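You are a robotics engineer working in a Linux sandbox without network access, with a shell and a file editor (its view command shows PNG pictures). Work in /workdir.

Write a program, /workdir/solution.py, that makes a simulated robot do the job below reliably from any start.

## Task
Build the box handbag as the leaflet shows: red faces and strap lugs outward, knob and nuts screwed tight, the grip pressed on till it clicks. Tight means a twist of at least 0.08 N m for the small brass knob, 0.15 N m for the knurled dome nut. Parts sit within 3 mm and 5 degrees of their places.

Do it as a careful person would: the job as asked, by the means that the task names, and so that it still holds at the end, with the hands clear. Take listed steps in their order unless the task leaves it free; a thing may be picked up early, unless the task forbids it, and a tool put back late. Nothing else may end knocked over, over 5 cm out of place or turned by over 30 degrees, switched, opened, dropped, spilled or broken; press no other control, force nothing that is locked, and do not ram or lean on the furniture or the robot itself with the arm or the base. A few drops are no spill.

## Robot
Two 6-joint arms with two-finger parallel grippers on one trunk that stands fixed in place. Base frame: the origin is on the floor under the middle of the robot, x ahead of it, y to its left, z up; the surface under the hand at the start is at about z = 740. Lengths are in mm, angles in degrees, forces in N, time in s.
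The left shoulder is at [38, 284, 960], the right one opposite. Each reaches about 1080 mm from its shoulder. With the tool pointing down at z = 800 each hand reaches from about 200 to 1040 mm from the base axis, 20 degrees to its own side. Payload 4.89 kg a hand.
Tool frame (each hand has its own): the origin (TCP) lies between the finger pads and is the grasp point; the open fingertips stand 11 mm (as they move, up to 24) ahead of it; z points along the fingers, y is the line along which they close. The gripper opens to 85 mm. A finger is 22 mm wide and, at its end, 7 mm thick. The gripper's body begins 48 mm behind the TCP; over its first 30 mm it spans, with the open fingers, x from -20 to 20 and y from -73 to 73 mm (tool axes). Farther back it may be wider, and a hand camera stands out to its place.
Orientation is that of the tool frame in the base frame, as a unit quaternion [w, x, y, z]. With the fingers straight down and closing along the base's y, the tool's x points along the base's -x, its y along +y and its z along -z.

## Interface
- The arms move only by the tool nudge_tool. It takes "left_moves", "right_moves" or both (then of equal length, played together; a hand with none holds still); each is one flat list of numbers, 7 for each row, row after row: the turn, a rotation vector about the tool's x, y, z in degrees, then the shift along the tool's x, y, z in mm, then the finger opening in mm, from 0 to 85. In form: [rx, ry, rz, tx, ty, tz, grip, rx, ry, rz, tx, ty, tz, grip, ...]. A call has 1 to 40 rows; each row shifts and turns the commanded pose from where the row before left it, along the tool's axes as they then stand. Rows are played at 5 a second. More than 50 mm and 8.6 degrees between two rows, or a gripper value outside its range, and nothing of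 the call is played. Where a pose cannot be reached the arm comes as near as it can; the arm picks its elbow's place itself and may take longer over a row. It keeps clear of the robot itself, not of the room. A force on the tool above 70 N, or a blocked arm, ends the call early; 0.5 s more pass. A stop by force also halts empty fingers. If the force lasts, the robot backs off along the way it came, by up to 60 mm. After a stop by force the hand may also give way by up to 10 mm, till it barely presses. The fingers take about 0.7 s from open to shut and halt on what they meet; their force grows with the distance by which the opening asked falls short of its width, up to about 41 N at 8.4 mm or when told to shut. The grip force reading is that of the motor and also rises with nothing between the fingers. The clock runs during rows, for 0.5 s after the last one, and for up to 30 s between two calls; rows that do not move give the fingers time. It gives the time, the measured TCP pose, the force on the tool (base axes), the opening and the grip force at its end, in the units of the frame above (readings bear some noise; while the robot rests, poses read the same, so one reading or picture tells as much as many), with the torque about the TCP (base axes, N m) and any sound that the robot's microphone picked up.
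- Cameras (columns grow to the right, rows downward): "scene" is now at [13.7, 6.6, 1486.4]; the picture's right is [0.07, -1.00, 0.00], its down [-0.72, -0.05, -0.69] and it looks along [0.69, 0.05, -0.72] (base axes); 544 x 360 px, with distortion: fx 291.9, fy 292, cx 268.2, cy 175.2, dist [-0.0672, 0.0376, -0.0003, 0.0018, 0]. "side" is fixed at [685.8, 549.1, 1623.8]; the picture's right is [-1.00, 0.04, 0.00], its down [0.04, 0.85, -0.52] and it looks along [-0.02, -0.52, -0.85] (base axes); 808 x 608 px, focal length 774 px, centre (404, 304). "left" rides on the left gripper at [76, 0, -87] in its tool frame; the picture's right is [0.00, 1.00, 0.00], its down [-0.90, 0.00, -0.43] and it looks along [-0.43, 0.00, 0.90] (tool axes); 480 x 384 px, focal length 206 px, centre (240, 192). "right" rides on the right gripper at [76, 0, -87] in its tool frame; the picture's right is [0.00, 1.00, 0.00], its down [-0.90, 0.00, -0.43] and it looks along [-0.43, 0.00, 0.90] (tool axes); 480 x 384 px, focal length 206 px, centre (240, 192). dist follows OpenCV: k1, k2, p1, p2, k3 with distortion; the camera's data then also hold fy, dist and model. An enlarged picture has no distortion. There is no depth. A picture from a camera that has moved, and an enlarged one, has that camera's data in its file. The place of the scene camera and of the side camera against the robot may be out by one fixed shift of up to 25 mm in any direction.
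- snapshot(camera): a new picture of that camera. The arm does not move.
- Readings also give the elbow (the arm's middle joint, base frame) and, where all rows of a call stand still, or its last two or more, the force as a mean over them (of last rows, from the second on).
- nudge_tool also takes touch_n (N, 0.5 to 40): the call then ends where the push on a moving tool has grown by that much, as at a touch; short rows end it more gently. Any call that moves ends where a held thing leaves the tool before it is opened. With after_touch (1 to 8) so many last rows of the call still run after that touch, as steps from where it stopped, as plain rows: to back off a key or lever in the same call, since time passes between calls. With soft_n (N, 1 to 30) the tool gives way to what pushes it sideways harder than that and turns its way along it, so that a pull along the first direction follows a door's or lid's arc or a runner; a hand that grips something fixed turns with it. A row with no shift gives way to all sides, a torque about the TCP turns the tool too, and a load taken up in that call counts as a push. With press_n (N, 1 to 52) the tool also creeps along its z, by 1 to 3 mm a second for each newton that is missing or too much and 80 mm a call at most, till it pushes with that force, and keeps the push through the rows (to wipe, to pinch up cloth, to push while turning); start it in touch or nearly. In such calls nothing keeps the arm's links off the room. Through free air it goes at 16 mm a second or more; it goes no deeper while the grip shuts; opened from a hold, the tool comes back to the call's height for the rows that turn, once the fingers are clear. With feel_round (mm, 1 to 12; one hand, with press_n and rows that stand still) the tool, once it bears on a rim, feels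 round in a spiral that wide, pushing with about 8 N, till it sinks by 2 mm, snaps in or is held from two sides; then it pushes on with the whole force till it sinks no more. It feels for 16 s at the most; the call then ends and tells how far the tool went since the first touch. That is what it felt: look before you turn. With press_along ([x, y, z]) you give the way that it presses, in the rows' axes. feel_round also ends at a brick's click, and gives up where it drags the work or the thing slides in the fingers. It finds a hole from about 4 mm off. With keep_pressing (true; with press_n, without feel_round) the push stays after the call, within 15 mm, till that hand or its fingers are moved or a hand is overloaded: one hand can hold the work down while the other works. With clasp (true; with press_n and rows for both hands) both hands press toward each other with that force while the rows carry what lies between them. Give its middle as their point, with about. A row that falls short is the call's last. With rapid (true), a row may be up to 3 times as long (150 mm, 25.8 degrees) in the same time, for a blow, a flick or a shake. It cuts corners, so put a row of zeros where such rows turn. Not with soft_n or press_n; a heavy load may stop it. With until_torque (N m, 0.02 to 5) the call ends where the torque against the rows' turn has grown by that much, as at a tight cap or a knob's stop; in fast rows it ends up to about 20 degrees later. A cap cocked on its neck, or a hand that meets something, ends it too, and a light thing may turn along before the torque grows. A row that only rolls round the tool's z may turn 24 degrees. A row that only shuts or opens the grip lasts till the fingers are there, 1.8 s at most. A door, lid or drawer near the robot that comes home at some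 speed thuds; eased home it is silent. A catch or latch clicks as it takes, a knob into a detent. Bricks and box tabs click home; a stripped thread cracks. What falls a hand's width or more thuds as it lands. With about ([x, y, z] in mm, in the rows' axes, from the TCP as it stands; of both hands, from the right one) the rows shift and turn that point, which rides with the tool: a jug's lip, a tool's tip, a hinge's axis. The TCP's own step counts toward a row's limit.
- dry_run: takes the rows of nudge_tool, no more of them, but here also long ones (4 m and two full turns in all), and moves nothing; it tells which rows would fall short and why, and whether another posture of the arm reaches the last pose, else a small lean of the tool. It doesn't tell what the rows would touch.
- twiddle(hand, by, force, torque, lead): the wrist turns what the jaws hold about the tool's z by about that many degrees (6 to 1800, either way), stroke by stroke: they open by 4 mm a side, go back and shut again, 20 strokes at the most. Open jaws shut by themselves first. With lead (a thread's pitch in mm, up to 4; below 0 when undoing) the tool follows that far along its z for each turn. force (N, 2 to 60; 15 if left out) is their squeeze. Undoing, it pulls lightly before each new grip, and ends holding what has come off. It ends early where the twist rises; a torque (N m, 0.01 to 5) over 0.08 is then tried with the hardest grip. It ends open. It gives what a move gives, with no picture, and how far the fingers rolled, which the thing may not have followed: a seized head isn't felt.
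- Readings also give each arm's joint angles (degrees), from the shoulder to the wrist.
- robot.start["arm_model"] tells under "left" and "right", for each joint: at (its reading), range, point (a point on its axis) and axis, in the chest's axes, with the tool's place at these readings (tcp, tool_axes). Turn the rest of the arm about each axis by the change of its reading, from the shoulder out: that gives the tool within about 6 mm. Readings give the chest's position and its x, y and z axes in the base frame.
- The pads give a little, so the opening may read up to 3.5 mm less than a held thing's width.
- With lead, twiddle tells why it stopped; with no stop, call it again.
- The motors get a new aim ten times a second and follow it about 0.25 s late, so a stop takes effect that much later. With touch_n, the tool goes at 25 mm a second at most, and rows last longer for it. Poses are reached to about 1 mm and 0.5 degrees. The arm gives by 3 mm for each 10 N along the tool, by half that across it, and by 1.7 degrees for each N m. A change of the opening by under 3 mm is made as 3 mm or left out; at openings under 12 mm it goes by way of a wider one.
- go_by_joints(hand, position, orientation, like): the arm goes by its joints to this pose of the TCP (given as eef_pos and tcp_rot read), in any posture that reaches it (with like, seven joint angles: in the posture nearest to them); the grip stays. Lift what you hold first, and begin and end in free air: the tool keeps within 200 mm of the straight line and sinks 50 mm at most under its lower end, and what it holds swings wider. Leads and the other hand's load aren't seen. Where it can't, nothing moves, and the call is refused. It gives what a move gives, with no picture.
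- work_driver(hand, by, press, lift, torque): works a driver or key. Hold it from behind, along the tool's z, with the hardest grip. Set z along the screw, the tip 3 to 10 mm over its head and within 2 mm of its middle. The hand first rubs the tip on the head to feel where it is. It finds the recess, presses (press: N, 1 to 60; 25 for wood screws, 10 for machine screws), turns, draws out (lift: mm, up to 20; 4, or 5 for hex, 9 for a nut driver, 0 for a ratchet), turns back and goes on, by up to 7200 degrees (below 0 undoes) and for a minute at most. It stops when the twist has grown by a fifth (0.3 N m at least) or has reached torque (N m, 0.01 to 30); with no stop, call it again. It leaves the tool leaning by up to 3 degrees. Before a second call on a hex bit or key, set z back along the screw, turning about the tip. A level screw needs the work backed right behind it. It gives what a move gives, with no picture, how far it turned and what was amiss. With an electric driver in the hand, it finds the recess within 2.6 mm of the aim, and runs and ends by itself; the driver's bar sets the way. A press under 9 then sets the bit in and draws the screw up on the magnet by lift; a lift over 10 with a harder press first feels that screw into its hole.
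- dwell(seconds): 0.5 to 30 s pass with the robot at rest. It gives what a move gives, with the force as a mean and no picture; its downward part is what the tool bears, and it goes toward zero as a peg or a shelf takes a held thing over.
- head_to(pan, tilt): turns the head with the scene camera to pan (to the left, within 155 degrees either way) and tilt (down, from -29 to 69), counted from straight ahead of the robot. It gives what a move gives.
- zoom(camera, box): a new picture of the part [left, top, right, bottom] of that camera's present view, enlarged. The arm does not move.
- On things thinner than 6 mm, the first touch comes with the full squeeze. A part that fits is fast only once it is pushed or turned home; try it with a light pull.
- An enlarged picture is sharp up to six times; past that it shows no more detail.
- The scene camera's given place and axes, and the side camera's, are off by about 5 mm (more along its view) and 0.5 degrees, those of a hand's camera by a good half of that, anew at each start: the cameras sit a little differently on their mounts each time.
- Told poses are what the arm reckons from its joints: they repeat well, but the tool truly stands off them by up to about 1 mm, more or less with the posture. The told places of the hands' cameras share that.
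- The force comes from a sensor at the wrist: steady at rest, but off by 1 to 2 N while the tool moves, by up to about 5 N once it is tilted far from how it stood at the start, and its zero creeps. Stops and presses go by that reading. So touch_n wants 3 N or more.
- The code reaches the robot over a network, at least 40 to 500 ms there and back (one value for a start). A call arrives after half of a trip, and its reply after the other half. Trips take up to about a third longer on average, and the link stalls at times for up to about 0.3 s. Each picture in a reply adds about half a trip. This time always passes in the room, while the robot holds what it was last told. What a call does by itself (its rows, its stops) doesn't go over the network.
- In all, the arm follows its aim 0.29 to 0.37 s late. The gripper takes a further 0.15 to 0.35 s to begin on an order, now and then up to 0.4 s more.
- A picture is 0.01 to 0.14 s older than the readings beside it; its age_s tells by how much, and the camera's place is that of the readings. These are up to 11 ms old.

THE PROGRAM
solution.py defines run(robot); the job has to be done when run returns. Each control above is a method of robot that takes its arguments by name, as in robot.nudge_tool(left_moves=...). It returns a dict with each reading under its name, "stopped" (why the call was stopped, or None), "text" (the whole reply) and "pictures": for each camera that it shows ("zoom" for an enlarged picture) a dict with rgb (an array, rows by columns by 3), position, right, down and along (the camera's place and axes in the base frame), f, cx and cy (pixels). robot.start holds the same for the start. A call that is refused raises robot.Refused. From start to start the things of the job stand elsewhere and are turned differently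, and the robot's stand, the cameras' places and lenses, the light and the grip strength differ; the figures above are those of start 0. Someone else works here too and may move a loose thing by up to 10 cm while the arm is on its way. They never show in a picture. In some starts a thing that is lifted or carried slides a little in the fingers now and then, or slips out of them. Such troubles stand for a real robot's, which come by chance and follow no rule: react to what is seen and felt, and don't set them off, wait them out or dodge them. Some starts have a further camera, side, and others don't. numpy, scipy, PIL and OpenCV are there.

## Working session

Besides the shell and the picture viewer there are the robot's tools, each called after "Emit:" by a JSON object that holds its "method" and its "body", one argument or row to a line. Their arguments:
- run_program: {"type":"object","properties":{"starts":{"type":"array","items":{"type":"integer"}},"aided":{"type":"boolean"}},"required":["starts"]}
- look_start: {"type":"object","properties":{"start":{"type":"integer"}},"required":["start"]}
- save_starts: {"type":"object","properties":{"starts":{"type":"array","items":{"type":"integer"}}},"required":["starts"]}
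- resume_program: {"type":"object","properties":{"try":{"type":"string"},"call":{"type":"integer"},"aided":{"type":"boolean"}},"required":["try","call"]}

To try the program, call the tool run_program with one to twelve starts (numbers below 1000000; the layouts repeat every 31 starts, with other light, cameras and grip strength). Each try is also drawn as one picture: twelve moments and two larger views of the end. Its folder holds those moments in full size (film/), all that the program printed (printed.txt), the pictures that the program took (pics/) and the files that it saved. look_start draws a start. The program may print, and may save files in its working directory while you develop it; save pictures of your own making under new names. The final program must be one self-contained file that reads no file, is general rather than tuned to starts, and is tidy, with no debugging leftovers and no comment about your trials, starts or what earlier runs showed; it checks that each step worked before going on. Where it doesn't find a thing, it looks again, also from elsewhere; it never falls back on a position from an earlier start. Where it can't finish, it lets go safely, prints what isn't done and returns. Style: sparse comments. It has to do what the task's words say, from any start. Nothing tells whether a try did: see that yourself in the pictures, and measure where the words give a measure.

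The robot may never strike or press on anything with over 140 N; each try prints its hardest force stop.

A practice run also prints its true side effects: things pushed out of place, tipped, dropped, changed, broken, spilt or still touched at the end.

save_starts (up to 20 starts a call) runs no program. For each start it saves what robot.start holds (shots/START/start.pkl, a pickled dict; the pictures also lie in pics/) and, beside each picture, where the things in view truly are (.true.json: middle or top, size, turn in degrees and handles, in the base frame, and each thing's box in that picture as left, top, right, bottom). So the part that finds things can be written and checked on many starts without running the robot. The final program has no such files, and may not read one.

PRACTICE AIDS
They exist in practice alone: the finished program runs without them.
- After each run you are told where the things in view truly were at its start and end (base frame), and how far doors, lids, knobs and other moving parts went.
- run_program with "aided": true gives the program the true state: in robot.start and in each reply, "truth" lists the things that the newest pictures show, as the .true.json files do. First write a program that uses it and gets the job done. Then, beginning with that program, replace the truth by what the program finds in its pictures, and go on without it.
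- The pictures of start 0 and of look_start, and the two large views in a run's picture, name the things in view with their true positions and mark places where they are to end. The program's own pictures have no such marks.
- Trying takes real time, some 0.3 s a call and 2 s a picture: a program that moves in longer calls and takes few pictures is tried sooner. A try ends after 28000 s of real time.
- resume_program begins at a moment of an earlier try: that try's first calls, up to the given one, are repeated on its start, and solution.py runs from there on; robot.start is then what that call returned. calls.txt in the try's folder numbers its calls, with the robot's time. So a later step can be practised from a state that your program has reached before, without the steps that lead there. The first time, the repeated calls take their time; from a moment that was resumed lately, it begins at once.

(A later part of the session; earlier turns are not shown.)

```bash
cd /workdir; cat dev/src/30_vision.py dev/src/50_arm.py
```

```text
# ---------------------------------------------------------------- pictures

class View:
    """An enlarged picture. `fix` is the correction of its camera's told pose; `hands` are the grippers in it."""

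    def __init__(self, picture, camera, fix=np.eye(4), hands=()):
        self.camera, self.fix, self.hands = camera, fix, list(hands)
        self.told = camera_pose(picture)
        self.f, self.centre = picture['f'], np.array([picture['cx'], picture['cy']]) - 0.5
        self.rgb = picture['rgb']
        self.size = np.array(self.rgb.shape[1::-1])
        self.tone = cv2.GaussianBlur(np.sqrt(self.rgb.astype(np.float32) + 4) * 16, (0, 0), 0.8)
        self.classes = None

    @property
    def pose(self):
        return self.told @ self.fix

    @property
    def eye(self):
        return self.pose[:3, 3]

    def project(self, points):
        """Pixels and pixels per mm."""
        local = apply(inv(self.pose), points)
        scale = self.f / np.maximum(local[..., 2], 1e-3)
        return local[..., :2] * scale[..., None] + self.centre, scale

    def inside(self, pixels, margin=0):
        return ((pixels >= margin) & (pixels <= self.size - 1 - margin)).all(axis=-1)

    def ground(self, pixels, z):
        rays = np.c_[(np.atleast_2d(pixels) - self.centre) / self.f, np.ones(np.size(pixels) // 2)] @ self.pose[:3, :3].T
        return self.eye + rays * ((z - self.eye[2]) / rays[:, 2:])

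    def unhidden(self, body, points, others):
        """Which points on a body's surface show in the picture."""
        free, ray = self.inside(self.project(points)[0], 3), body.middle - self.eye
        others = [body] + [b for b in others if b is not body] + self.hands
        middles = np.array([b.middle for b in others]) - self.eye
        aside = np.linalg.norm(middles - np.clip(middles @ ray / (ray @ ray), 0, 1)[:, None] * ray, axis=1)
        for other, distance in zip(others, aside):
            if distance < body.shape.radius + other.shape.radius and free.any():
                free[free] = ~other.hides(self.eye, points[free], 0.6 if other in self.hands else -0.15)
        return free

    def edges(self, body, others):
        """Indices of the body's edge samples that show."""
        shape = body.shape
        sight = unit(apply(inv(body.pose), self.eye) - shape.edge)
        a, b = (sight * shape.left).sum(axis=1), (sight * shape.right).sum(axis=1)
        shown = ((a > 0) != (b > 0)) | (shape.sharp & (np.minimum(a, b) > 0.1))
        index = np.flatnonzero(shown & (np.abs((sight * shape.tangent).sum(axis=1)) < 0.97))
        return index[self.unhidden(body, apply(body.pose, shape.edge[index]), others)]

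    def trace(self, body, index):
        points = apply(body.pose, body.shape.edge[index])
        pixels, scale = self.project(points)
        along = unit(self.project(points + 0.1 * body.shape.tangent[index] @ body.pose[:3, :3].T)[0] - pixels)
        return points, pixels, scale, along, along[:, ::-1] * [1, -1]

    def slide(self, body, index, reach):
        """Like match, but all the edge samples shift together to where the most edges lie."""
        points, pixels, scale, _, across = self.trace(body, index)
        stride = max(1.0, reach * scale.mean() / 12)
        smooth = cv2.GaussianBlur(self.tone, (0, 0), 0.5 * stride)
        slopes = [cv2.Sobel(smooth, cv2.CV_32F, *d, scale=stride / 4) for d in ((1, 0), (0, 1))]
        steps = np.arange(-12, 13) * reach * scale.mean() / 12
        shifts = np.array(list(itertools.product(steps, steps)))
        some = slice(None, None, 1 + len(index) // 300)
        places = (pixels[some, None] + shifts).astype(np.float32)
        slope = sum(cv2.remap(s, places, None, cv2.INTER_LINEAR) * across[some, k, None, None] for k, s in enumerate(slopes))
        slope = (slope ** 2).sum(axis=2)
        score = body.shape.length[index][some] @ (slope / (slope + 20.0 ** 2))
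        best = shifts[(score * (1 - 0.1 * (shifts ** 2).sum(axis=1) / steps[0] ** 2)).argmax()]
        return points, across, across @ best / scale, np.ones(len(index)), np.full(len(index), 2.0)

    def match(self, body, index, reach):
        """For edge samples: their direction across in the picture, and how far (mm) the likeliest edge lies that way."""
        points, pixels, scale, along, across = self.trace(body, index)
        span = max(reach * scale.mean(), 1.2)
        stride = max(1.0, span / 8)
        steps = np.arange(-np.ceil(2 * span / stride) - 2, np.ceil(2 * span / stride) + 3) * stride
        line = pixels[:, None] + steps[:, None] * across[:, None]
        profile = sum(cv2.remap(self.tone, (line + k * along[:, None]).astype(np.float32), None, cv2.INTER_LINEAR,
                                borderMode=cv2.BORDER_REPLICATE) for k in (-2, 0, 2)) / 3
        slope = np.linalg.norm(profile[:, 2:] - profile[:, :-2], axis=2)
        before, peak, after = slope[:, :-2], slope[:, 1:-1], slope[:, 2:]
        where = steps[2:-2] + stride * 0.5 * (after - before) / np.maximum(2 * peak - before - after, 1e-3)
        strength = np.where((peak >= before) & (peak > after), peak ** 2 / (peak ** 2 + 12.0 ** 2), 0)
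        best = (strength * peak ** 0.3 * np.exp(-0.5 * (where / span) ** 2)).argmax(axis=1)
        rows = np.arange(len(index))
        strength = strength[rows, best]
        return points, across, np.where(strength > 0, where[rows, best], 0) / scale, strength, span / scale


def camera_pose(picture):
    T = frame(picture['position'])
    T[:3, :3] = Rotation.from_matrix(np.array([picture['right'], picture['down'], picture['along']]).T).as_matrix()
    return T


def twist_rows(push, points, T):
    """How shifts (mm) and turns (degrees) of frame T, in its own axes, move points along the directions `push`."""
    return np.c_[push @ T[:3, :3], np.radians(np.cross(points - T[:3, 3], push)) @ T[:3, :3]]


FREE = (30, 30, 30, 20, 20, 20)


def fit(bodies, views, others=(), search=0, reaches=(3, 2, 1.2, 0.7, 0.4), spread=FREE, axes=None, cameras=None):
    """Moves bodies as one till their edges lie on those in the views; returns the share of edges that agree.

    It first searches `search` mm round, then matches edges within `reaches`.
    `spread` is how far they may be off (mm, degrees) in the frame `axes`, else in the base's axes about their middle.
    `cameras` names the cameras whose mounts are fitted too, each with its spread."""
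    cameras = cameras or {}
    scene = list(others) + [b for b in bodies if b not in others]
    prior = 1 / (np.concatenate([spread, *cameras.values()]) + 1e-4) ** 2
    moved = np.zeros(len(prior))
    agree = total = 0.0
    stages = [(View.slide, search), (View.slide, search / 2)] * bool(search) + [(View.match, r) for r in reaches]
    looked = np.inf
    for measure, reach in stages:
        if np.abs(moved - looked).max() > 0.7:
            shown, looked = [(body, view, view.edges(body, scene)) for body in bodies for view in views], moved.copy()
        for _ in range(2 if measure is View.match else 1):
            H, g = np.diag(prior), -prior * moved
            agree = total = 0.0
            pivot = frame(bodies[0].middle) if axes is None else axes
            for body, view, index in shown:
                if len(index) < 8:
                    continue
                points, across, off, strength, span = measure(view, body, index, reach)
                local = apply(inv(view.pose), points)
                push = np.c_[across, -(across * local[:, :2]).sum(axis=1) / local[:, 2]] @ view.pose[:3, :3].T
                J = np.hstack([twist_rows(push, points, pivot)]
                              + [twist_rows(push, points, view.pose) * -float(name == view.camera) for name in cameras])
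                length = body.shape.length[index]
                weight = 0.25 * length * strength / (span ** 2 * 0.35 + off ** 2)
                H, g = H + J.T @ (J * weight[:, None]), g + J.T @ (weight * off)
                agree += (length * np.minimum(1, 2 * strength) * np.exp(-0.5 * (off / span) ** 2)).sum()
                total += length.sum()
            step = np.linalg.solve(H, g)
            moved += step
            motion, *mounts = [frame(s[:3], s[3:]) for s in step.reshape(-1, 6)]
            for body in bodies:
                body.pose = rigid(pivot @ motion @ inv(pivot) @ body.pose)
            for name, mount in zip(cameras, mounts):
                for view in views:
                    if view.camera == name:
                        view.fix = view.fix @ mount
    return agree / (total + 10)


# ---------------------------------------------------------------- the arms

DOWN = frame(turn=(0, 180, 0))


class Trouble(Exception):
    """A step did not go as it should."""


class Rethink(Exception):
    """A close look showed that a part lies otherwise than the plan assumed."""


def pointing(at, yaw=0.0, lean=(0, 0, 0)):
    """Tool pose with the fingers down, turned about the vertical and then leaned about its own axes."""
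    return frame(at, (0, 0, yaw)) @ DOWN @ frame(turn=lean)


def aim(picture, points, margin):
    """Zoom box of a camera round the points, as far as they are in its view."""
    local = apply(inv(picture['pose']), points)
    local = local[local[:, 2] > 20]
    size = np.array(picture['size'], float)
    if not len(local):
        return [0, 0, int(size[0]), int(size[1])]
    pixels, pad = local[:, :2] / local[:, 2:] * picture['f'] + picture['centre'], margin * picture['f'] / local[:, 2:]
    low, high = np.clip((pixels - pad).min(axis=0), 0, size), np.clip((pixels + pad).max(axis=0), 0, size)
    half = size / 2 * np.clip(((high - low) / size).max(), 1 / 6, 1)
    middle = np.clip((low + high) / 2, half, size - half)
    return [int(round(v)) for v in (*(middle - half), *(middle + half))]


def lens(picture):
    return {'pose': camera_pose(picture), 'f': picture['f'], 'centre': (picture['cx'], picture['cy']),
            'size': picture['rgb'].shape[1::-1]}


class Arm:
    def __init__(self, robot, name):
        self.robot, self.name = robot, name
        self.side = 1 if name == 'left' else -1
        start, model = robot.start, robot.start['arm_model'][name]
        chest = frame(start['chest position'])
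        chest[:3, :3] = np.array(start['chest axes']).T
        self.moving = [i for i, (low, high) in enumerate(model['range']) if high > low]
        self.zero, self.range = np.array(model['at'])[self.moving], np.array(model['range'])[self.moving]
        self.pivots = apply(chest, model['point'])[self.moving]
        self.axes = unit(np.array(model['axis'])[self.moving] @ chest[:3, :3].T)
        tool = frame(model['tcp'])
        tool[:3, :3] = np.array(model['tool_axes']).T
        self.tool_at_zero = rigid(chest @ tool)
        self.load = self.hold = self.grasp = None
        self.read(start)
        self.pose[:3, :3] = self.tool_at_zero[:3, :3]
        self.lens = lens(start['pictures'][name])
        self.mount, self.fix = inv(self.pose) @ self.lens['pose'], np.eye(4)
        self.asked, self.aim = 85.0, self.pose

    def read(self, reply):
        w, x, y, z = reply[self.name + '_tcp_rot']
        self.pose = frame(reply[self.name + '_eef_pos'], Rotation.from_quat([x, y, z, w]).as_rotvec(degrees=True))
        self.joints = np.array(reply[self.name + '_joint angles'])[self.moving]
        self.opening = reply[self.name + '_width']
        self.force = np.array(reply[self.name + '_wrist_force'])
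        self.torque = np.array(reply[self.name + '_wrist_torque'])
        self.stopped, self.said = reply['stopped'], reply['text']
        if self.load:
            self.load.pose = self.pose @ self.hold

    def forward(self, joints):
        """Tool pose, and a point on and the direction of each joint's axis."""
        turns = Rotation.from_rotvec(self.axes * (joints - self.zero)[:, None], degrees=True).as_matrix()
        T, pivots, axes = np.eye(4), [], []
        for pivot, axis, turn in zip(self.pivots, self.axes, turns):
            pivots.append(T[:3, :3] @ pivot + T[:3, 3])
            axes.append(T[:3, :3] @ axis)
            step = np.eye(4)
            step[:3, :3], step[:3, 3] = turn, pivot - turn @ pivot
            T = T @ step
        return T @ self.tool_at_zero, np.array(pivots), np.array(axes)

    def solve(self, goal, seed=None):
        """Joint angles for a pose in the arm's usual posture, or None where it is not well within reach."""
        joints = np.array(self.zero if seed is None else seed, float)
        for _ in range(40):
            T, pivots, axes = self.forward(joints)
            roll = turn_of(inv(T) @ goal)[2]
            if abs(roll) > 20:
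                joints[5] += roll * np.sign(axes[5] @ T[:3, 2])
                continue
            error = np.r_[goal[:3, 3] - T[:3, 3], 300 * np.radians(turn_of(goal @ inv(T)))]
            if np.abs(error).max() < 0.3:
                joints[5] = (joints[5] + 180) % 360 - 180
                room = np.minimum(joints - self.range[:, 0], self.range[:, 1] - joints)
                return joints if (room > (3, 3, 10, 3, 3, 3)).all() and 20 < joints[4] < 160 else None
            J = np.r_[np.cross(axes, T[:3, 3] - pivots).T, 300 * axes.T]
            step = np.degrees(np.linalg.solve(J.T @ J + 30 * np.eye(6), J.T @ error))
            joints += step / max(1, np.abs(step).max() / 20)
            joints[2] = max(joints[2], 4)
        return None

    def links(self, joints):
        """Points along the middle of the forearm and wrist."""
        pivots = self.forward(joints)[1]
        return np.vstack([np.linspace(a, b, n) for a, b, n in zip(pivots[2:], pivots[3:], (8, 3, 3))])

    def roll_between(self, start, goal):
        """The roll from one pose to another, the way round that the last joint allows."""
        ends = [self.solve(T, self.joints) for T in (start, goal)] if gap(start, goal)[1] > 8 else [None]
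        if any(end is None for end in ends):
            return 0.0
        return (ends[1][5] - ends[0][5]) * np.sign(self.axes[5] @ self.tool_at_zero[:3, 2])

    def between(self, start, goal, step, turn):
        """Poses along the straight way."""
        roll = self.roll_between(start, goal)
        swing, shift = turn_of(inv(start) @ goal @ frame(turn=(0, 0, -roll))), goal[:3, 3] - start[:3, 3]
        count = int(np.ceil(max(np.linalg.norm(shift) / step, np.linalg.norm(swing + roll * Z) / turn, 1)))
        return [frame(t * shift) @ start @ frame(turn=t * swing) @ frame(turn=t * roll * Z)
                for t in np.arange(1, count + 1) / count]

    def play(self, steps, **options):
        """Plays steps given in the tool's frame; True unless something stopped them.

        `aim` follows the commanded pose, which the arm meets only to some tenths of a millimetre."""
        for k in range(0, len(steps), 40):
            rows = [float(v) for step in steps[k:k + 40] for v in (*turn_of(step), *step[:3, 3], self.asked)]
            self.read(self.robot.nudge_tool(**{self.name + '_moves': rows}, **options))
            self.aim = reduce(np.matmul, steps[k:k + 40], self.aim)
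            distance, turn = gap(self.aim, self.pose)
            self.aim = self.pose if self.stopped or distance > 1.5 or turn > 0.6 else rigid(0.6 * self.aim + 0.4 * self.pose)
            if self.load and self.opening < self.grasp.width - 3.4:
                part, self.load.lost, self.load = self.load, True, None
                raise Trouble(f'the {part.kind} slipped out of the fingers')
            if self.stopped:
                return False
        return True

    def move(self, *goals, step=40.0, turn=7.5, rest=2, **options):
        poses = [self.aim]
        for goal in goals:
            poses += self.between(poses[-1], goal, step, turn)
        return self.play([inv(a) @ b for a, b in zip(poses, poses[1:])] + [np.eye(4)] * rest, **options)

    def go(self, *goals, step=40.0):
        """Moves through free air and makes sure that it arrived."""
        for _ in range(3):
            if not self.move(*goals, step=step):
                raise Trouble(f'the {self.name} hand was stopped on its way')
            distance, turn = gap(self.pose, goals[-1])
            if distance < 2 and turn < 0.8:
                return
            goals = goals[-1:]
        raise Trouble(f'the {self.name} hand did not get where it should')

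    def roll_to(self, goal):
        """Goes to a pose that differs from the present one by little but a roll."""
        roll = self.roll_between(self.aim, goal)
        count = max(1, int(np.ceil(abs(roll) / 20)))
        self.play([frame(turn=(0, 0, roll / count))] * count)
        self.move(goal, step=3)

    def fingers(self, opening):
        self.asked = float(np.clip(opening, 0, 85))
        self.play([np.eye(4)] * 3)

    def hand(self):
        return gripper(self.pose, self.opening)

    def bulk(self):
        return [self.hand()] + [Body('link', frame(point)) for point in self.links(self.joints)[::2]]

    def zoom(self, window):
        picture = self.robot.zoom(camera=self.name, box=window)['pictures']['zoom']
        self.pose = rigid(camera_pose(picture) @ inv(self.mount))
        return View(picture, self.name, self.fix, [self.hand()])

    def look(self, points, margin=10.0):
        return self.zoom(aim({**self.lens, 'pose': self.pose @ self.mount @ self.fix}, points, margin))

    def sweep(self):
        """All that the camera sees beside the gripper, in four enlarged pictures."""
        width, height = self.lens['size']
        return [self.zoom([x, y, x + width // 2, y + height // 2]) for y in (0, height // 3) for x in (0, width // 2)]


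class Head:
    def __init__(self, robot):
        self.robot, self.lens, self.fix = robot, lens(robot.start['pictures']['scene']), np.eye(4)

    def turn(self, pan, tilt):
        self.robot.head_to(pan=pan, tilt=tilt)
        self.lens = lens(self.robot.snapshot(camera='scene')['pictures']['scene'])

    def zoom(self, window, hands=()):
        return View(self.robot.zoom(camera='scene', box=window)['pictures']['zoom'], 'scene', self.fix, hands)

    def look(self, points, margin=10.0, hands=()):
        return self.zoom(aim({**self.lens, 'pose': self.lens['pose'] @ self.fix}, points, margin), hands)
```

```bash
cd /workdir; cat dev/src/60_planning.py
```

```text
# ---------------------------------------------------------------- planning

def spots(xs, y, z):
    return [(x, y, z) for x in xs]


def all_round(width, *heights):
    return [(frame(turn=(0, 0, a))[:3, 0], width, [(0, 0, z) for z in heights], (3.5, -1)) for a in range(0, 180, 15)]


def panel_pinches(height, z, depth):
    return [(Y, 4, spots((0, 20, -20), 0, z), (depth,)), (Z, height, spots((40, -40, 60, -60, 15, -15), 0, height / 2), (0.8,))]


# Where the fingers can close on a part: along which line, its width there, spots for the pads (best first),
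# and how far the fingertips may reach past such a spot.
PINCHES = {
    'end': [(X, 20, [(0, 0, 66), (0, 10, 66), (0, -10, 66), (0, 0, 16)], (10, 4)),
            (Y, 58, [(0, 0, 66), (0, 0, 41), (0, 0, 16)], (7, 1))],
    'divider': panel_pinches(68, 56, 10),
    'badge': panel_pinches(76, 70, 7),
    'pocket': panel_pinches(76, 70, 7),
    'rim': [(Y, 58, spots((0, 20, -20, 45, -45, 70, -70), 0, 4), (6, 2.5, -1)),
            (Z, 8, spots((40, -40), 22, 4) + spots((40, -40), -22, 4), (6,))],
    'top': [(Y, 46, spots((0, 20, -20, 45, -45), 0, 8), (5, 1.5, -1)), (Z, 11, spots((40, -40), 0, 5.5), (0,))],
    'lug': [(Y, 22, spots((3, 12), 0, 2), (3.5, 0.8, -2)), (X, 38.7, [(10.65, 0, 2)], (3.5, 0.8, -2))],
    'handle': [(Y, 7.8, spots((0, 12, -12, 22, -22), 0, 56.3), (12,)), (Z, 7.8, spots((22, -22), 0, 56.3), (6, 2.7))],
    'grip': [(Y, 18, spots((0, 12, -12), 0, 8), (6, 0)), (X, 56, [(0, 0, 8)], (6, 0, -2))],
    'collar': all_round(17.5, 5.1, 2.5),
    'knob': all_round(17.6, 6, 3.5, 9),
    'nut': all_round(20.6, 5.5, 3, 8),
}


class Grasp:
    """A tool pose in a part's frame. An upright one comes straight from the part's top, near its middle."""

    def __init__(self, closing, width, spot, toward, depth, cost):
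        self.width, self.cost, self.toward = width, cost, toward
        self.upright = toward[2] < -0.999 and abs(spot[0]) <= 20
        self.pose = np.eye(4)
        self.pose[:3] = np.array([np.cross(closing, toward), closing, toward, spot + (depth - fingertip(width)) * toward]).T

    def fits(self, shape):
        """Whether the pads meet the part and the rest of the hand does not."""
        shut, ajar = [clearance([gripper(self.pose, max(self.width + d, 0))], [Body('', np.eye(4), shape)]) for d in (-4, 4)]
        return shut < -1.2 and ajar > 0

    def upside(self, kind):
        """The side that comes to lie upward when the part is put down with the hand as upright as can be."""
        up = -self.toward * (1, 1, 1.01 if self.toward[2] < 0 else 0.99)
        axis = np.abs(up).argmax()
        return unit(up * (1, 1, 0)) if kind in ROUND and abs(up[2]) < np.hypot(*up[:2]) else np.eye(3)[axis] * np.sign(up[axis])

    def lowest(self, pose):
        """Height of the lowest corner of the fingertips, with the part at a pose."""
        half = self.width / 2
        return apply(pose @ self.pose, box((-11, 11), (-half - 7.5, half + 7.5), (fingertip(self.width),)))[:, 2].min()


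@lru_cache(None)
def grasps_of(kind):
    found = []
    for k, (closing, width, places, depths) in enumerate(PINCHES[kind]):
        first = Y if abs(closing[2]) > 0.5 else Z
        for turn in range(0, 360, 15):
            toward = frame(turn=closing * turn)[:3, :3] @ first
            found += [Grasp(sign * closing, width, np.array(spot), toward, depth, 2 * i + 3 * j + 6 * k * (kind not in ROUND))
                      for i, spot in enumerate(places) for j, depth in enumerate(depths) for sign in (1, -1)]
    return found


def backed(pose, distance):
    return pose @ frame((0, 0, -distance))


def room(arm, pose, opening, obstacles, seed=None, load=()):
    """How much room the arm and its load have at a pose; far below zero where it cannot get there."""
    joints = arm.solve(pose, seed)
    if joints is None:
        return -99.0
    least = clearance([gripper(pose, opening), *load], obstacles)
    links = arm.links(joints)
    return min([least] + [body.distance(links, 100) - 54 for body in obstacles])


def finger_room(pose, width, obstacles):
    """Room for the fingers to come round something and shut, and the opening that gives it."""
    ground = [b for b in obstacles if b.kind in ('table', 'board')]
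    others = [b for b in obstacles if b not in ground]
    best, shut = (-99.0, width), min(5 * clearance([gripper(pose, width)], ground), clearance([gripper(pose, width)], others))
    for opening in np.minimum(width + np.array((16, 9, 6)), 85) if shut > 1 else ():
        least = min(shut, 5 * clearance([gripper(pose, opening)], ground),
                    clearance([gripper(backed(pose, d), opening) for d in (0, 25, 60)], others))
        if least > best[0] + 1:
            best = least, opening
        if least > 4.5:
            break
    return best


def reaches(arm, poses, obstacles):
    """Whether the arm gets to all the poses with its links clear."""
    joints = [arm.solve(pose) for pose in poses]
    return all(j is not None and all(b.distance(arm.links(j), 100) > 60 for b in obstacles) for j in joints)


def route(arm, goal, obstacles):
    """Waypoints to a goal, raised as little as gives room all the way."""
    opening, heights = max(arm.opening, arm.asked), (40, 80, 130, 190, 260)

    def room_at(T):
        return room(arm, T, opening, obstacles, arm.joints, [arm.load.at(T @ arm.hold)] if arm.load else [])

    def free(a, b, need):
        return all(room_at(T) > need for T in arm.between(a, b, 25, 15))

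    def lifts(T):
        need, found = min(room_at(T) - 1, 10), []
        for foot in [T] + [backed(T, d) for d in (40, 80) if T[2, 2] > -0.98 and free(T, backed(T, d), need)]:
            chain = [T, foot] if foot is not T else [T]
            found.append(chain)
            for height in heights:
                if not free(chain[-1], raised(foot, height), need):
                    break
                chain = chain + [raised(foot, height)]
                found.append(chain[:2 if foot is not T else 1] + chain[-1:])
        return [chain for chain in found if room_at(chain[-1]) > 10]

    if free(arm.pose, goal, 10):
        return [goal]
    pairs = sorted(itertools.product(lifts(arm.pose), lifts(goal)), key=lambda p: p[0][-1][2, 3] + p[1][-1][2, 3])
    for inward in (0, 120):
        for out, back in pairs:
            between = arm.between(out[-1], back[-1], 25, 15)
            way = [out[-1]] + [frame((-inward, 0, 0)) @ between[len(between) // 2]] * bool(inward) + [back[-1]]
            if all(free(a, b, 10) for a, b in zip(way, way[1:])):
                return out[1:-1] + way + back[-2::-1]
    raise Trouble(f'no free way for the {arm.name} hand')


class Seat:
    """A part's place in the bag's frame.

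    `entry` is the height over it at which the part may first touch; `guide` is the kind of part that it fits to."""

    def __init__(self, kind, at, yaw, entry, guide='tips'):
        self.kind, self.entry, self.guide = kind, entry, guide
        turns = range(0, 360, 15) if kind in ROUND else (0, 180) if kind in REVERSIBLE else (0,)
        self.poses = [frame(at, (0, 0, yaw + turn)) for turn in turns]
        self.pose, self.body, self.fast = self.poses[0], None, kind not in FASTENED


def leaflet_steps():
    def pair(kind, z):
        return [Seat(kind, (ROD_X, 0, z), 0, ROD_TOP - z), Seat(kind, (-ROD_X, 0, z), 180, ROD_TOP - z)]

    return [*pair('end', 16), Seat('divider', (0, 0, 21), 0, 77, 'end'),
            Seat('badge', (0, 21, 21), 0, 77, 'end'), Seat('pocket', (0, -21, 21), 180, 77, 'end'),
            Seat('rim', (0, 0, 98), 0, ROD_TOP - 98), Seat('top', (0, 0, 101), 0, 5, 'rim'),
            Seat('knob', (0, 0, 112), 0, 7, 'top'), *pair('lug', 106), *pair('collar', 110),
            Seat('handle', (0, 0, 120), 0, ROD_TOP - 120), *pair('nut', 124), Seat('grip', (0, 0, 169), 0, 11, 'handle')]


class Bench:
    """What stands where, and what the arms can do among it."""

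    def __init__(self, arms):
        self.arms, self.seats, self.loose = arms, leaflet_steps(), []
        self.walls = self.table = self.board = self.base = self.leaflet = None
        self.failed = []

    def set_board(self, pose):
        self.walls, self.table, self.board, self.base = [Body(kind, pose) for kind in ('walls', 'table', 'board', 'base')]

    @property
    def bag(self):
        return [self.base] + [seat.body for seat in self.seats if seat.body]

    def things(self, *but):
        return [b for b in [self.walls, self.table, self.board, self.leaflet, *self.bag, *self.loose] if b and b not in but]

    def missing(self):
        """The kinds of the parts whose places are not known, the largest first."""
        kinds = [seat.kind for seat in self.seats if not seat.body]
        for part in self.loose:
            kinds.remove(part.kind)
        return sorted(kinds, key=lambda kind: -shape_of(kind).radius)

    def other(self, arm):
        return self.arms[arm is self.arms[0]]

    def takes(self, part, wanted, things):
        """Ways (arm, grasp, opening) to take a part by a wanted grasp: the best first, the tight ones last."""
        ways, tight = [], []
        for grasp in filter(wanted, grasps_of(part.kind)):
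            tool = part.pose @ grasp.pose
            if tool[2, 2] < -0.64 and abs(tool[2, 1]) < 0.42 and grasp.lowest(part.pose) > TABLE_Z + 0.9:
                ways.append((grasp.cost + angle(tool[:3, 2], -Z) / 10 + 20 * abs(tool[2, 1]), grasp, tool))
        for _, grasp, tool in sorted(ways, key=lambda way: way[0]):
            space, opening = finger_room(tool, grasp.width, things)
            if space > 1 and grasp.fits(part.shape):
                for arm in sorted(self.arms, key=lambda arm: -arm.side * part.middle[1]):
                    failures = sum(by is arm and np.less(gap(T, tool), (25, 20)).all() for by, T in self.failed)
                    if failures < 2 and reaches(arm, (tool, backed(tool, 65), raised(tool, 40)), things):
                        if space > 4.5:
                            yield arm, grasp, opening
                        else:
                            tight.append((-space, arm, grasp, opening))
        yield from (way[1:] for way in sorted(tight, key=lambda way: round(way[0])))

    def seat_for(self, arm, grasp, part, seat):
        """The way round in which the arm can best bring a part to its seat by this grasp, if it can."""
        best, bag = (np.inf, None), self.bag
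        around = self.things(part, *bag)
        for pose in seat.poses if grasp.upright else ():
            tool = self.base.pose @ pose @ grasp.pose
            across = np.degrees(np.arctan2(*(pose @ grasp.pose)[:2, 1])) % 180
            if seat.kind == 'nut' and min(across, 180 - across) > 1:
                continue
            joints = [arm.solve(T) for T in (tool, raised(tool, seat.entry + 25))]
            if any(j is None for j in joints) or abs(joints[0][5]) >= best[0] or seat.kind in SCREWED and abs(joints[0][5]) > 110:
                continue
            if (clearance([gripper(tool, grasp.width + 6)], bag) > 0.5
                    and min(room(arm, raised(tool, h), grasp.width + 8, around) for h in (0, 40)) > 5):
                best = abs(joints[0][5]), pose
        return best[1]

    def free_places(self, part, up):
        """Poses on the board, with that side of the part up and room round it; the nearest first."""
        if part.kind in PANELS and up[2] > 0.5:
            places = [self.board.pose @ frame((RACK_X, y, 0), (0, 0, yaw)) for y in RACK_YS for yaw in (0, 180)]
            yield from (T for T in places if clearance([part.at(T)], [b for b in self.loose if b is not part]) > 12)
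            return
        lying = tipped(np.eye(4), up, Z, (0, 0, 0)) @ frame(-part.shape.middle)
        lying = raised(lying, -apply(lying, part.shape.corners)[:, 2].min())
        around = [Body('fittings', self.board.pose), self.leaflet] + [b for b in self.loose if b is not part]
        grid = [self.board.pose @ frame((x, y, 0)) for x in range(-330, 331, 30) for y in range(-80, 171, 30)]
        grid.sort(key=lambda T: np.linalg.norm(T[:3, 3] - part.middle) + 0.5 * abs(T[1, 3]))
        for margin in (29, 12):
            for place, yaw in itertools.product(grid, range(0, 360, 45)):
                body = part.at(place @ frame(turn=(0, 0, yaw)) @ lying)
                on_board = (np.abs(apply(inv(self.board.pose), body.corners)[:, :2] - (0, 45)) < (360, 140)).all()
                if on_board and clearance([body], around) > margin and clearance([body], self.bag, 80) > 45 + margin:
                    yield body.pose

    def place_for(self, arm, grasp, part, up, good=lambda: True):
        """Where the arm can put the part down with that side up, and `good` holds once it lies there."""
        things, origin, tries = self.things(part), part.pose, 0
        for pose in itertools.islice(self.free_places(part, up), 160):
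            drop = max(0, self.board.pose[2, 3] + 1.3 - grasp.lowest(pose))
            if drop > (8 if part.kind in ROUND else 4.5) or tries > 12:
                break
            tool = raised(pose, drop) @ grasp.pose
            if finger_room(tool, grasp.width, things)[0] > 4.5 and reaches(arm, (tool, backed(tool, 65), raised(tool, 40)), things):
                part.pose, tries = pose, tries + 1
                fine, part.pose = good(), origin
                if fine:
                    return pose
        return None

    def way_in(self, part, seat, things):
        """A way (arm, grasp, opening, seat pose) to take a part and set it straight in."""
        for arm, grasp, opening in itertools.islice(self.takes(part, lambda grasp: grasp.upright, things), 40):
            if (pose := self.seat_for(arm, grasp, part, seat)) is not None:
                return arm, grasp, opening, pose
        return None

    def meeting(self, giver, given, taken, part):
        """A pose of the part in the air at which the other arm can take it over."""
        taker, things = self.other(giver), self.things(part)
        down, across = unit(given.toward + taken.toward), unit(given.toward - taken.toward)
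        turn = np.eye(4)
        turn[:3, :3] = np.array([-Z, -giver.side * Y, np.cross(Z, giver.side * Y)]).T @ [down, across, np.cross(down, across)]
        for z, yaw in itertools.product((130, 210), (0, 25, -25, 50, -50)):
            at = apply(self.board.pose, (0, 130, z))
            pose = frame(at, (0, 0, yaw)) @ turn @ frame(-part.shape.middle)
            first, second = pose @ given.pose, pose @ taken.pose
            if min(room(giver, T, 85, things, load=[part.at(pose)]) for T in (first, backed(first, 60))) > 15:
                links = [Body('link', frame(point)) for point in giver.links(giver.solve(first))]
                if min(room(taker, T, taken.width + 16, things + links) for T in (second, backed(second, 65))) > 15:
                    return pose
        return None
```

```bash
cd /workdir; sed -n 1,300p dev/src/70_job.py
```

```text
# ---------------------------------------------------------------- the job

# Places (from the bag's middle, y toward the arm's side) and turns from which a hand looks over the table.
STATIONS = [[(-130, 190, 300, 0), (-10, 280, 300, -75), (-100, 330, 300, 60)],
            [(70, 60, 290, 0), (-170, 40, 260, 150), (60, 330, 260, -30)],
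            [(-30, 120, 280, -90), (-20, 380, 260, 120), (-150, 200, 240, -120)]]


def refit(trial, views, others, axes):
    return fit([trial], views, others, reaches=(2.5, 1.5, 0.8, 0.4, 0.3), spread=(3, 1, 3, 0.5, 5, 1), axes=axes)


def next_offset(misses):
    """The likeliest sideways offset of an opening, given the offsets at which it was missed and by how much at least."""
    grid = np.array(list(itertools.product(np.arange(-3, 3.1, 0.15), repeat=2)))
    chance = 1 / (1 + (grid ** 2).sum(axis=1) / 0.9 ** 2) ** 2
    for offset, window, trust in misses:
        chance *= 1 - trust * np.exp(-(np.linalg.norm(grid - offset, axis=1) / (1.15 * window)) ** 4)
    return grid[chance.argmax()]


class Job(Bench):
    def __init__(self, robot):
        super().__init__([Arm(robot, 'left'), Arm(robot, 'right')])
        self.robot, self.head = robot, Head(robot)

    # ------------------------------------------------------------ getting about

    def carry(self, arm, goal):
        arm.go(*route(arm, goal, self.things(arm.load) + self.other(arm).bulk()), step=25 if arm.load else 40)

    def park(self, arm):
        goal = pointing((380, arm.side * 410, 1100))
        if gap(arm.pose, goal)[0] > 20:
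            self.carry(arm, goal)

    def park_both(self):
        for arm in self.arms:
            self.park(arm)

    def travel(self, arm, goal):
        self.park(self.other(arm))
        self.carry(arm, goal)

    # ------------------------------------------------------------ looking

    def find_bag(self):
        """Finds the board and the bag's base on it, and learns how the cameras sit on their mounts."""
        for turn in (None, (0, 48), (25, 48), (-25, 48)):
            self.park_both()
            if turn:
                self.head.turn(*turn)
            view = self.head.zoom([0, 0, *self.head.lens['size']], self.bulk())
            if not (guesses := find_board(view)):
                continue
            self.set_board(guesses[0])
            views = [view for arm in self.arms for view in self.overview(arm)]
            options = dict(search=40, reaches=(10, 6, 4, 3), spread=(30, 30, 0, 0, 0, 3))
            boards = [Body('board', pose) for pose in guesses]
            agree = [fit([board], views, **options) for board in boards]
            if max(agree) > 0.3:
                self.set_board(boards[np.argmax(agree)].pose)
                self.set_board(rigid(sum(self.calibrate(arm, views) for arm in self.arms[::-1]) / 2))
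                self.park_both()
                self.calibrate_head()
                return views
        raise Trouble('the board with the base was not found')

    def calibrate(self, arm, views):
        """Looks at a rod from many sides, to learn how the hand's camera sits on its mount and where the bag stands."""
        views, rod = [v for v in views if v.camera == arm.name], apply(self.base.pose, (arm.side * ROD_X, 0, 0))
        for yaw, lean in ((-90, (0, 0, 0)), (0, (0, -25, 0)), (0, (0, 12, 0)), (60, (25 * arm.side, 0, 0)),
                          (90, (0, 0, 0)), (150, (0, 0, 0))):
            pose = pointing(rod + 60 * Z, arm.side * yaw, lean) @ frame((-35, 0, -135))
            if room(arm, pose, 85, self.things()) > 12:
                self.travel(arm, pose)
                views += [arm.look(rod + box((-40, 40), (-40, 40), (0, ROD_TOP)), 5),
                          arm.look(apply(self.base.pose, box((-130, 130), (-60, 60), (0,))), 5)]
        marks = [Body(kind, self.base.pose) for kind in ('board', 'base', 'tips')]
        options = dict(spread=(20, 20, 0, 0, 0, 3), cameras={arm.name: (4, 4, 4, 0.4, 0.4, 0.4)})
        fit(marks[:2], views, search=12, reaches=(2.5, 1.5, 1), **options)
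        marks[2].pose = marks[0].pose
        fit(marks, views, search=3, reaches=(1, 0.6, 0.4, 0.3), **options)
        arm.fix = views[0].fix
        return marks[0].pose

    def calibrate_head(self):
        views = [self.head.look(apply(self.base.pose, box(xs, (-120, 210), (0, ROD_TOP))), 5, self.bulk())
                 for xs in ((-380, -100), (-140, 140), (100, 380))]
        marks = [Body(kind, self.base.pose) for kind in ('board', 'base', 'tips')]
        options = dict(spread=(0,) * 6, cameras={'scene': (15, 15, 15, 0.5, 0.5, 0.5)})
        fit(marks[:2], views, search=30, reaches=(8, 5, 3, 2, 1.2), **options)
        fit(marks, views, reaches=(2, 1.2, 0.7, 0.5), **options)
        self.head.fix = views[0].fix

    def bulk(self):
        return [body for arm in self.arms for body in arm.bulk()]

    def overview(self, arm, stations=STATIONS[0]):
        """Pictures of the arm's side of the table."""
        views = []
        for x, y, z, yaw in stations:
            pose = pointing(self.base.pose[:3, 3] + (x, arm.side * y, z), arm.side * yaw)
            if room(arm, pose, 85, self.things()) > 12:
                arm.asked = 85.0
                self.travel(arm, pose)
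                views += arm.sweep()
        return views

    def head_views(self):
        """Pictures of the table from the head."""
        self.park_both()
        return [self.head.look(apply(self.base.pose, box((x, x + 330), (y, y + 240), (0, 60))), 10, self.bulk())
                for x in (-495, -165, 165) for y in (-230, 10)]

    def from_afar(self, points, margin, marks):
        """A picture from the head, with its camera's place trimmed to the marks in it."""
        view = self.head.look(points, margin, self.bulk())
        fit([b.at(b.pose) for b in marks], [view], self.loose, search=3, reaches=(1.5, 1, 0.6), spread=(0,) * 6,
            cameras={'scene': (2, 2, 0, 0, 0, 0)})
        return view

    def survey(self, views=()):
        """Checks where the loose parts lie and looks for the missing ones, from more sides as long as some are."""
        views, self.loose = list(views), [part for part in self.loose if not part.lost]
        for k, stations in enumerate(STATIONS):
            if k or not views:
                views += [view for arm in self.arms for view in self.overview(arm, stations)]
            if not k:
                views += self.head_views()
            finder = Finder(views, [b for b in (self.table, self.board, self.leaflet, *self.bag) if b])
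            if not self.leaflet:
                self.leaflet = finder.leaflet(self.board.pose)
                finder.add(self.leaflet)
            self.take_stock(finder)
            if not self.missing():
                break
        for part in self.loose:
            part.pose = squared(part)

    def take_stock(self, finder):
        seen = [part.at(part.pose) for part in self.loose]
        scores = [finder.judge(part, [b for b in self.loose if b is not old]) for part, old in zip(seen, self.loose)]
        self.loose = [part if score > FOUND else old for part, old, score in zip(seen, self.loose, scores)
                      if score > FOUND or finder.hidden(old)]
        for part in self.loose:
            finder.add(part)
        if panels := [kind for kind in self.missing() if kind in PANELS]:
            for part in finder.racked(panels, self.board.pose):
                self.loose.append(part)
                finder.add(part)
        seat, failed = next(seat for seat in self.seats if not seat.body), []
        while kinds := [kind for kind in self.missing() if failed.count(kind) < 2]:
            alike = {kind for group in (PANELS, SCREWED) if kinds[0] in group for kind in group if kind in kinds[1:]}
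            hints = [raised(self.place_of(seat), h) for h in np.linspace(0, seat.entry, 4) if seat.kind == kinds[0]]
            if part := finder.find([kinds[0], *alike - {kinds[0]}], hints):
                self.loose.append(part)
                finder.add(part)
            else:
                failed.append(kinds[0])

    def inspect(self, arm, part, tool, opening):
        """Measures a part from two places, the last of them right behind the tool pose; True unless it lay otherwise."""
        views, arm.asked = [], float(opening)
        aside = [tool @ frame((x, y, -110)) for x, y in ((-80, 50), (-80, -50), (0, 80), (0, -80), (-80, 0))]
        aside = [T for T in aside if room(arm, T, opening, self.things()) > 12][:1]
        for pose in aside + [backed(tool, 65)]:
            self.travel(arm, pose)
            views.append(arm.look(part.corners, 12))
        if part.kind in PANELS:
            views.append(self.from_afar(part.corners, 40, [self.board]))
        options = look_alikes(part, [part.kind])[:1 if part.kind in PANELS + ('top',) else None]
        scores = [settle(option, views, self.things(part), 8) + 0.08 * (option is options[0]) for option in options]
        if max(scores) < 0.58:
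            part.lost = True
            raise Trouble(f'the {part.kind} is not where it was')
        before, part.pose = part.at(part.pose), squared(options[np.argmax(scores)])
        return np.linalg.norm(part.middle - before.middle) < 8 and gap(part.pose, before.pose)[1] < 10

    def measure_hold(self, arm, afar=()):
        """Measures how the load sits in the fingers; with a view from afar, also whether it has slid."""
        part = arm.load
        views = [arm.look(np.vstack([part.corners, part.corners - 8 * Z]), 5), *afar]
        part.pose = arm.pose @ arm.hold
        spread = (2, 1, 0, 0.5 * (part.kind in ('end', 'rim')), 0, 1 * (part.kind not in ROUND))
        agree = fit([part], views, self.bag, reaches=(1.5, 1, 0.6, 0.4, 0.3), spread=spread, axes=arm.pose)
        unslid = part.at(part.pose)
        for slide, pitch in itertools.product((0, 3, 6, 9, 13), (0, -4, 4, -9, 9)) if afar and part.shape.radius > 25 else ():
            trial = part.at(raised(arm.pose @ frame(turn=(0, pitch, 0)) @ arm.hold, -slide))
            score = refit(trial, views, self.bag, arm.pose)
            if score > agree + 0.04 and (unslid.corners - trial.corners)[:, 2].max() > 3:
                agree, part.pose = score, trial.pose
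        arm.hold = inv(arm.pose) @ part.pose
        return agree

    # ------------------------------------------------------------ taking and putting down

    def close_on(self, arm, part, grasp):
        tool, opening = part.pose @ grasp.pose, arm.asked
        arm.go(backed(tool, 30))
        arrived = arm.move(tool, step=5, touch_n=5) or gap(arm.pose, tool)[0] < 2
        if arrived:
            arm.fingers(grasp.width - 10)
        if not arrived or abs(arm.opening - grasp.width + 0.7) > 2.5:
            arm.fingers(opening)
            arm.go(backed(arm.pose, 50), step=15)
            raise Trouble(f'the fingers missed the {part.kind}')
        arm.load, arm.grasp, hold = part, grasp, inv(arm.pose) @ part.pose
        hold = frame((0, -apply(inv(arm.pose), tool[:3, 3])[1], 0)) @ hold
        arm.hold = tipped(hold, hold[:3, :3] @ grasp.pose[:3, 1], Y, (0, 0, 10))

    def take(self, arm, part, grasp, opening, lift=30):
        self.failed.append((arm, part.pose @ grasp.pose))
        if not self.inspect(arm, part, part.pose @ grasp.pose, opening):
            raise Rethink
        self.close_on(arm, part, grasp)
        self.failed.pop()
        self.measure_hold(arm)
        arm.go(raised(arm.pose, lift), step=12)

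    def let_go(self, arm, gap=8):
        arm.load = None
        arm.fingers(arm.grasp.width + gap)

    def put_down(self, arm, pose):
        part, tool = arm.load, pose @ inv(arm.hold)
        self.carry(arm, raised(tool, 35))
        arm.move(raised(tool, -3), step=2.5, rest=0, touch_n=4)
        arm.move(raised(arm.pose, 0.6))
        self.let_go(arm, 9)
        part.pose = pose
        arm.go(backed(arm.pose, 60), step=15)

    def hand_over(self, giver, grasp, pose):
        taker, part = self.other(giver), giver.load
        self.carry(giver, pose @ inv(giver.hold))
        taker.asked = min(grasp.width + 16, 85.0)
        self.carry(taker, backed(part.pose @ grasp.pose, 65))
        views = [arm.look(part.corners, 12) for arm in self.arms]
        for view in views:
            view.hands = [arm.hand() for arm in self.arms]
        fit([part], views, search=6)
        self.close_on(taker, part, grasp)
        self.let_go(giver, 12)
        giver.go(backed(giver.pose, 60), step=15)
        self.park(giver)
        self.measure_hold(taker)

    # ------------------------------------------------------------ setting in

    def place_of(self, seat):
        """Where a part has to go, as the parts that guide it now stand."""
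        guides = [s for s in self.seats if s.kind == seat.guide]
        places = [s.body.pose @ inv(s.pose) @ seat.pose for s in guides] or [self.base.pose @ seat.pose]
        if len(places) == 1:
            return places[0]
        ends = [apply(s.body.pose @ inv(s.pose), (s.pose[0, 3] * 80 / ROD_X, *seat.pose[1:3, 3])) for s in guides]
        along = ends[0] - ends[1]
        return frame(np.mean(ends, axis=0), (0, 0, np.degrees(np.arctan2(along[1], along[0])))) @ frame(turn=turn_of(seat.pose))

    def sight(self, arm, seat):
        """By how much the bag appears shifted to this arm, in its present posture."""
        pose, eye, length = self.place_of(seat), (arm.pose @ arm.mount)[:3, 3], arm.load.shape.size[0]
        reach = 0 if length < 60 else ROD_X if seat.guide == 'tips' else length / 2
        spot = min(apply(pose, [(x, 0, seat.entry) for x in (-reach, reach)]), key=lambda p: np.linalg.norm(p - eye))
        view = arm.look(spot + box((-15, 15), (-15, 15), (-25, 0)), 12)
        view.hands.append(arm.load)
        guides = [b for b in self.bag if b.kind == seat.guide] or [Body('tips', self.base.pose), self.base]
        seen = [b.at(b.pose) for b in guides]
        fit(seen, [view], [b for b in self.bag if b not in guides], search=3, reaches=(1.2, 0.7, 0.4, 0.3), spread=(2, 2, 0, 0, 0, 0))
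        return seen[0].pose @ inv(guides[0].pose)

    def aim_at(self, arm, seat):
        """Brings the load beside its seat and looks at both; returns where the seat appears to this arm."""
        part = arm.load
        aside = (-45, 0, 0) if part.shape.size[0] < 60 and seat.kind != 'grip' else (0, 45, 0)
        over = raised(self.place_of(seat), seat.entry + 22) @ inv(arm.hold)
        self.carry(arm, next((T for T in (over @ frame(aside), over @ frame((0, -45, 0)))
                              if room(arm, T, arm.opening, self.things(part), load=[part.at(T @ arm.hold)]) > 11), over))
        shift = self.sight(arm, seat)
        marks = [b.at(shift @ b.pose) for b in [Body('tips', self.base.pose), *self.bag]]
        self.measure_hold(arm, [self.from_afar(np.vstack([part.corners, self.base.corners]), 10, marks)])
        return shift @ self.place_of(seat)

    def lower(self, arm, pose, seat):
        """Lowers the load toward a pose till something bears it; returns how high it then stands over that pose.

        A panel goes into its slots one corner first. Long parts are lowered more gently, as they turn in the fingers."""
        tool = pose @ inv(arm.hold)
        step, force = (1.1, 3.5) if arm.load.shape.size[0] > 100 else (1.8, 6)
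        if seat.kind in PANELS and arm.pose[2, 3] - tool[2, 3] > seat.entry:
            tilted = [raised(pose, seat.entry + h) @ frame((82 + x, 0, 0), (0, pitch, 0)) @ frame((-82, 0, 0)) @ inv(arm.hold)
                      for x, h, pitch in ((-1.4, 3, 3), (-1.4, -4.5, 3), (0.8, -4.5, 3), (0.8, -5, 0))]
            arm.move(tilted[0], step=5)
            if not arm.move(*tilted[1:], step=step, turn=0.4, rest=0, touch_n=force):
                return seat.entry
        gentle = seat.entry - 15 * (seat.kind not in PANELS)
        for floor, step, force in ((seat.entry + 3, 5, 6), (gentle, step, force), (6, 5, 7), (-3, 2, 6)):
```

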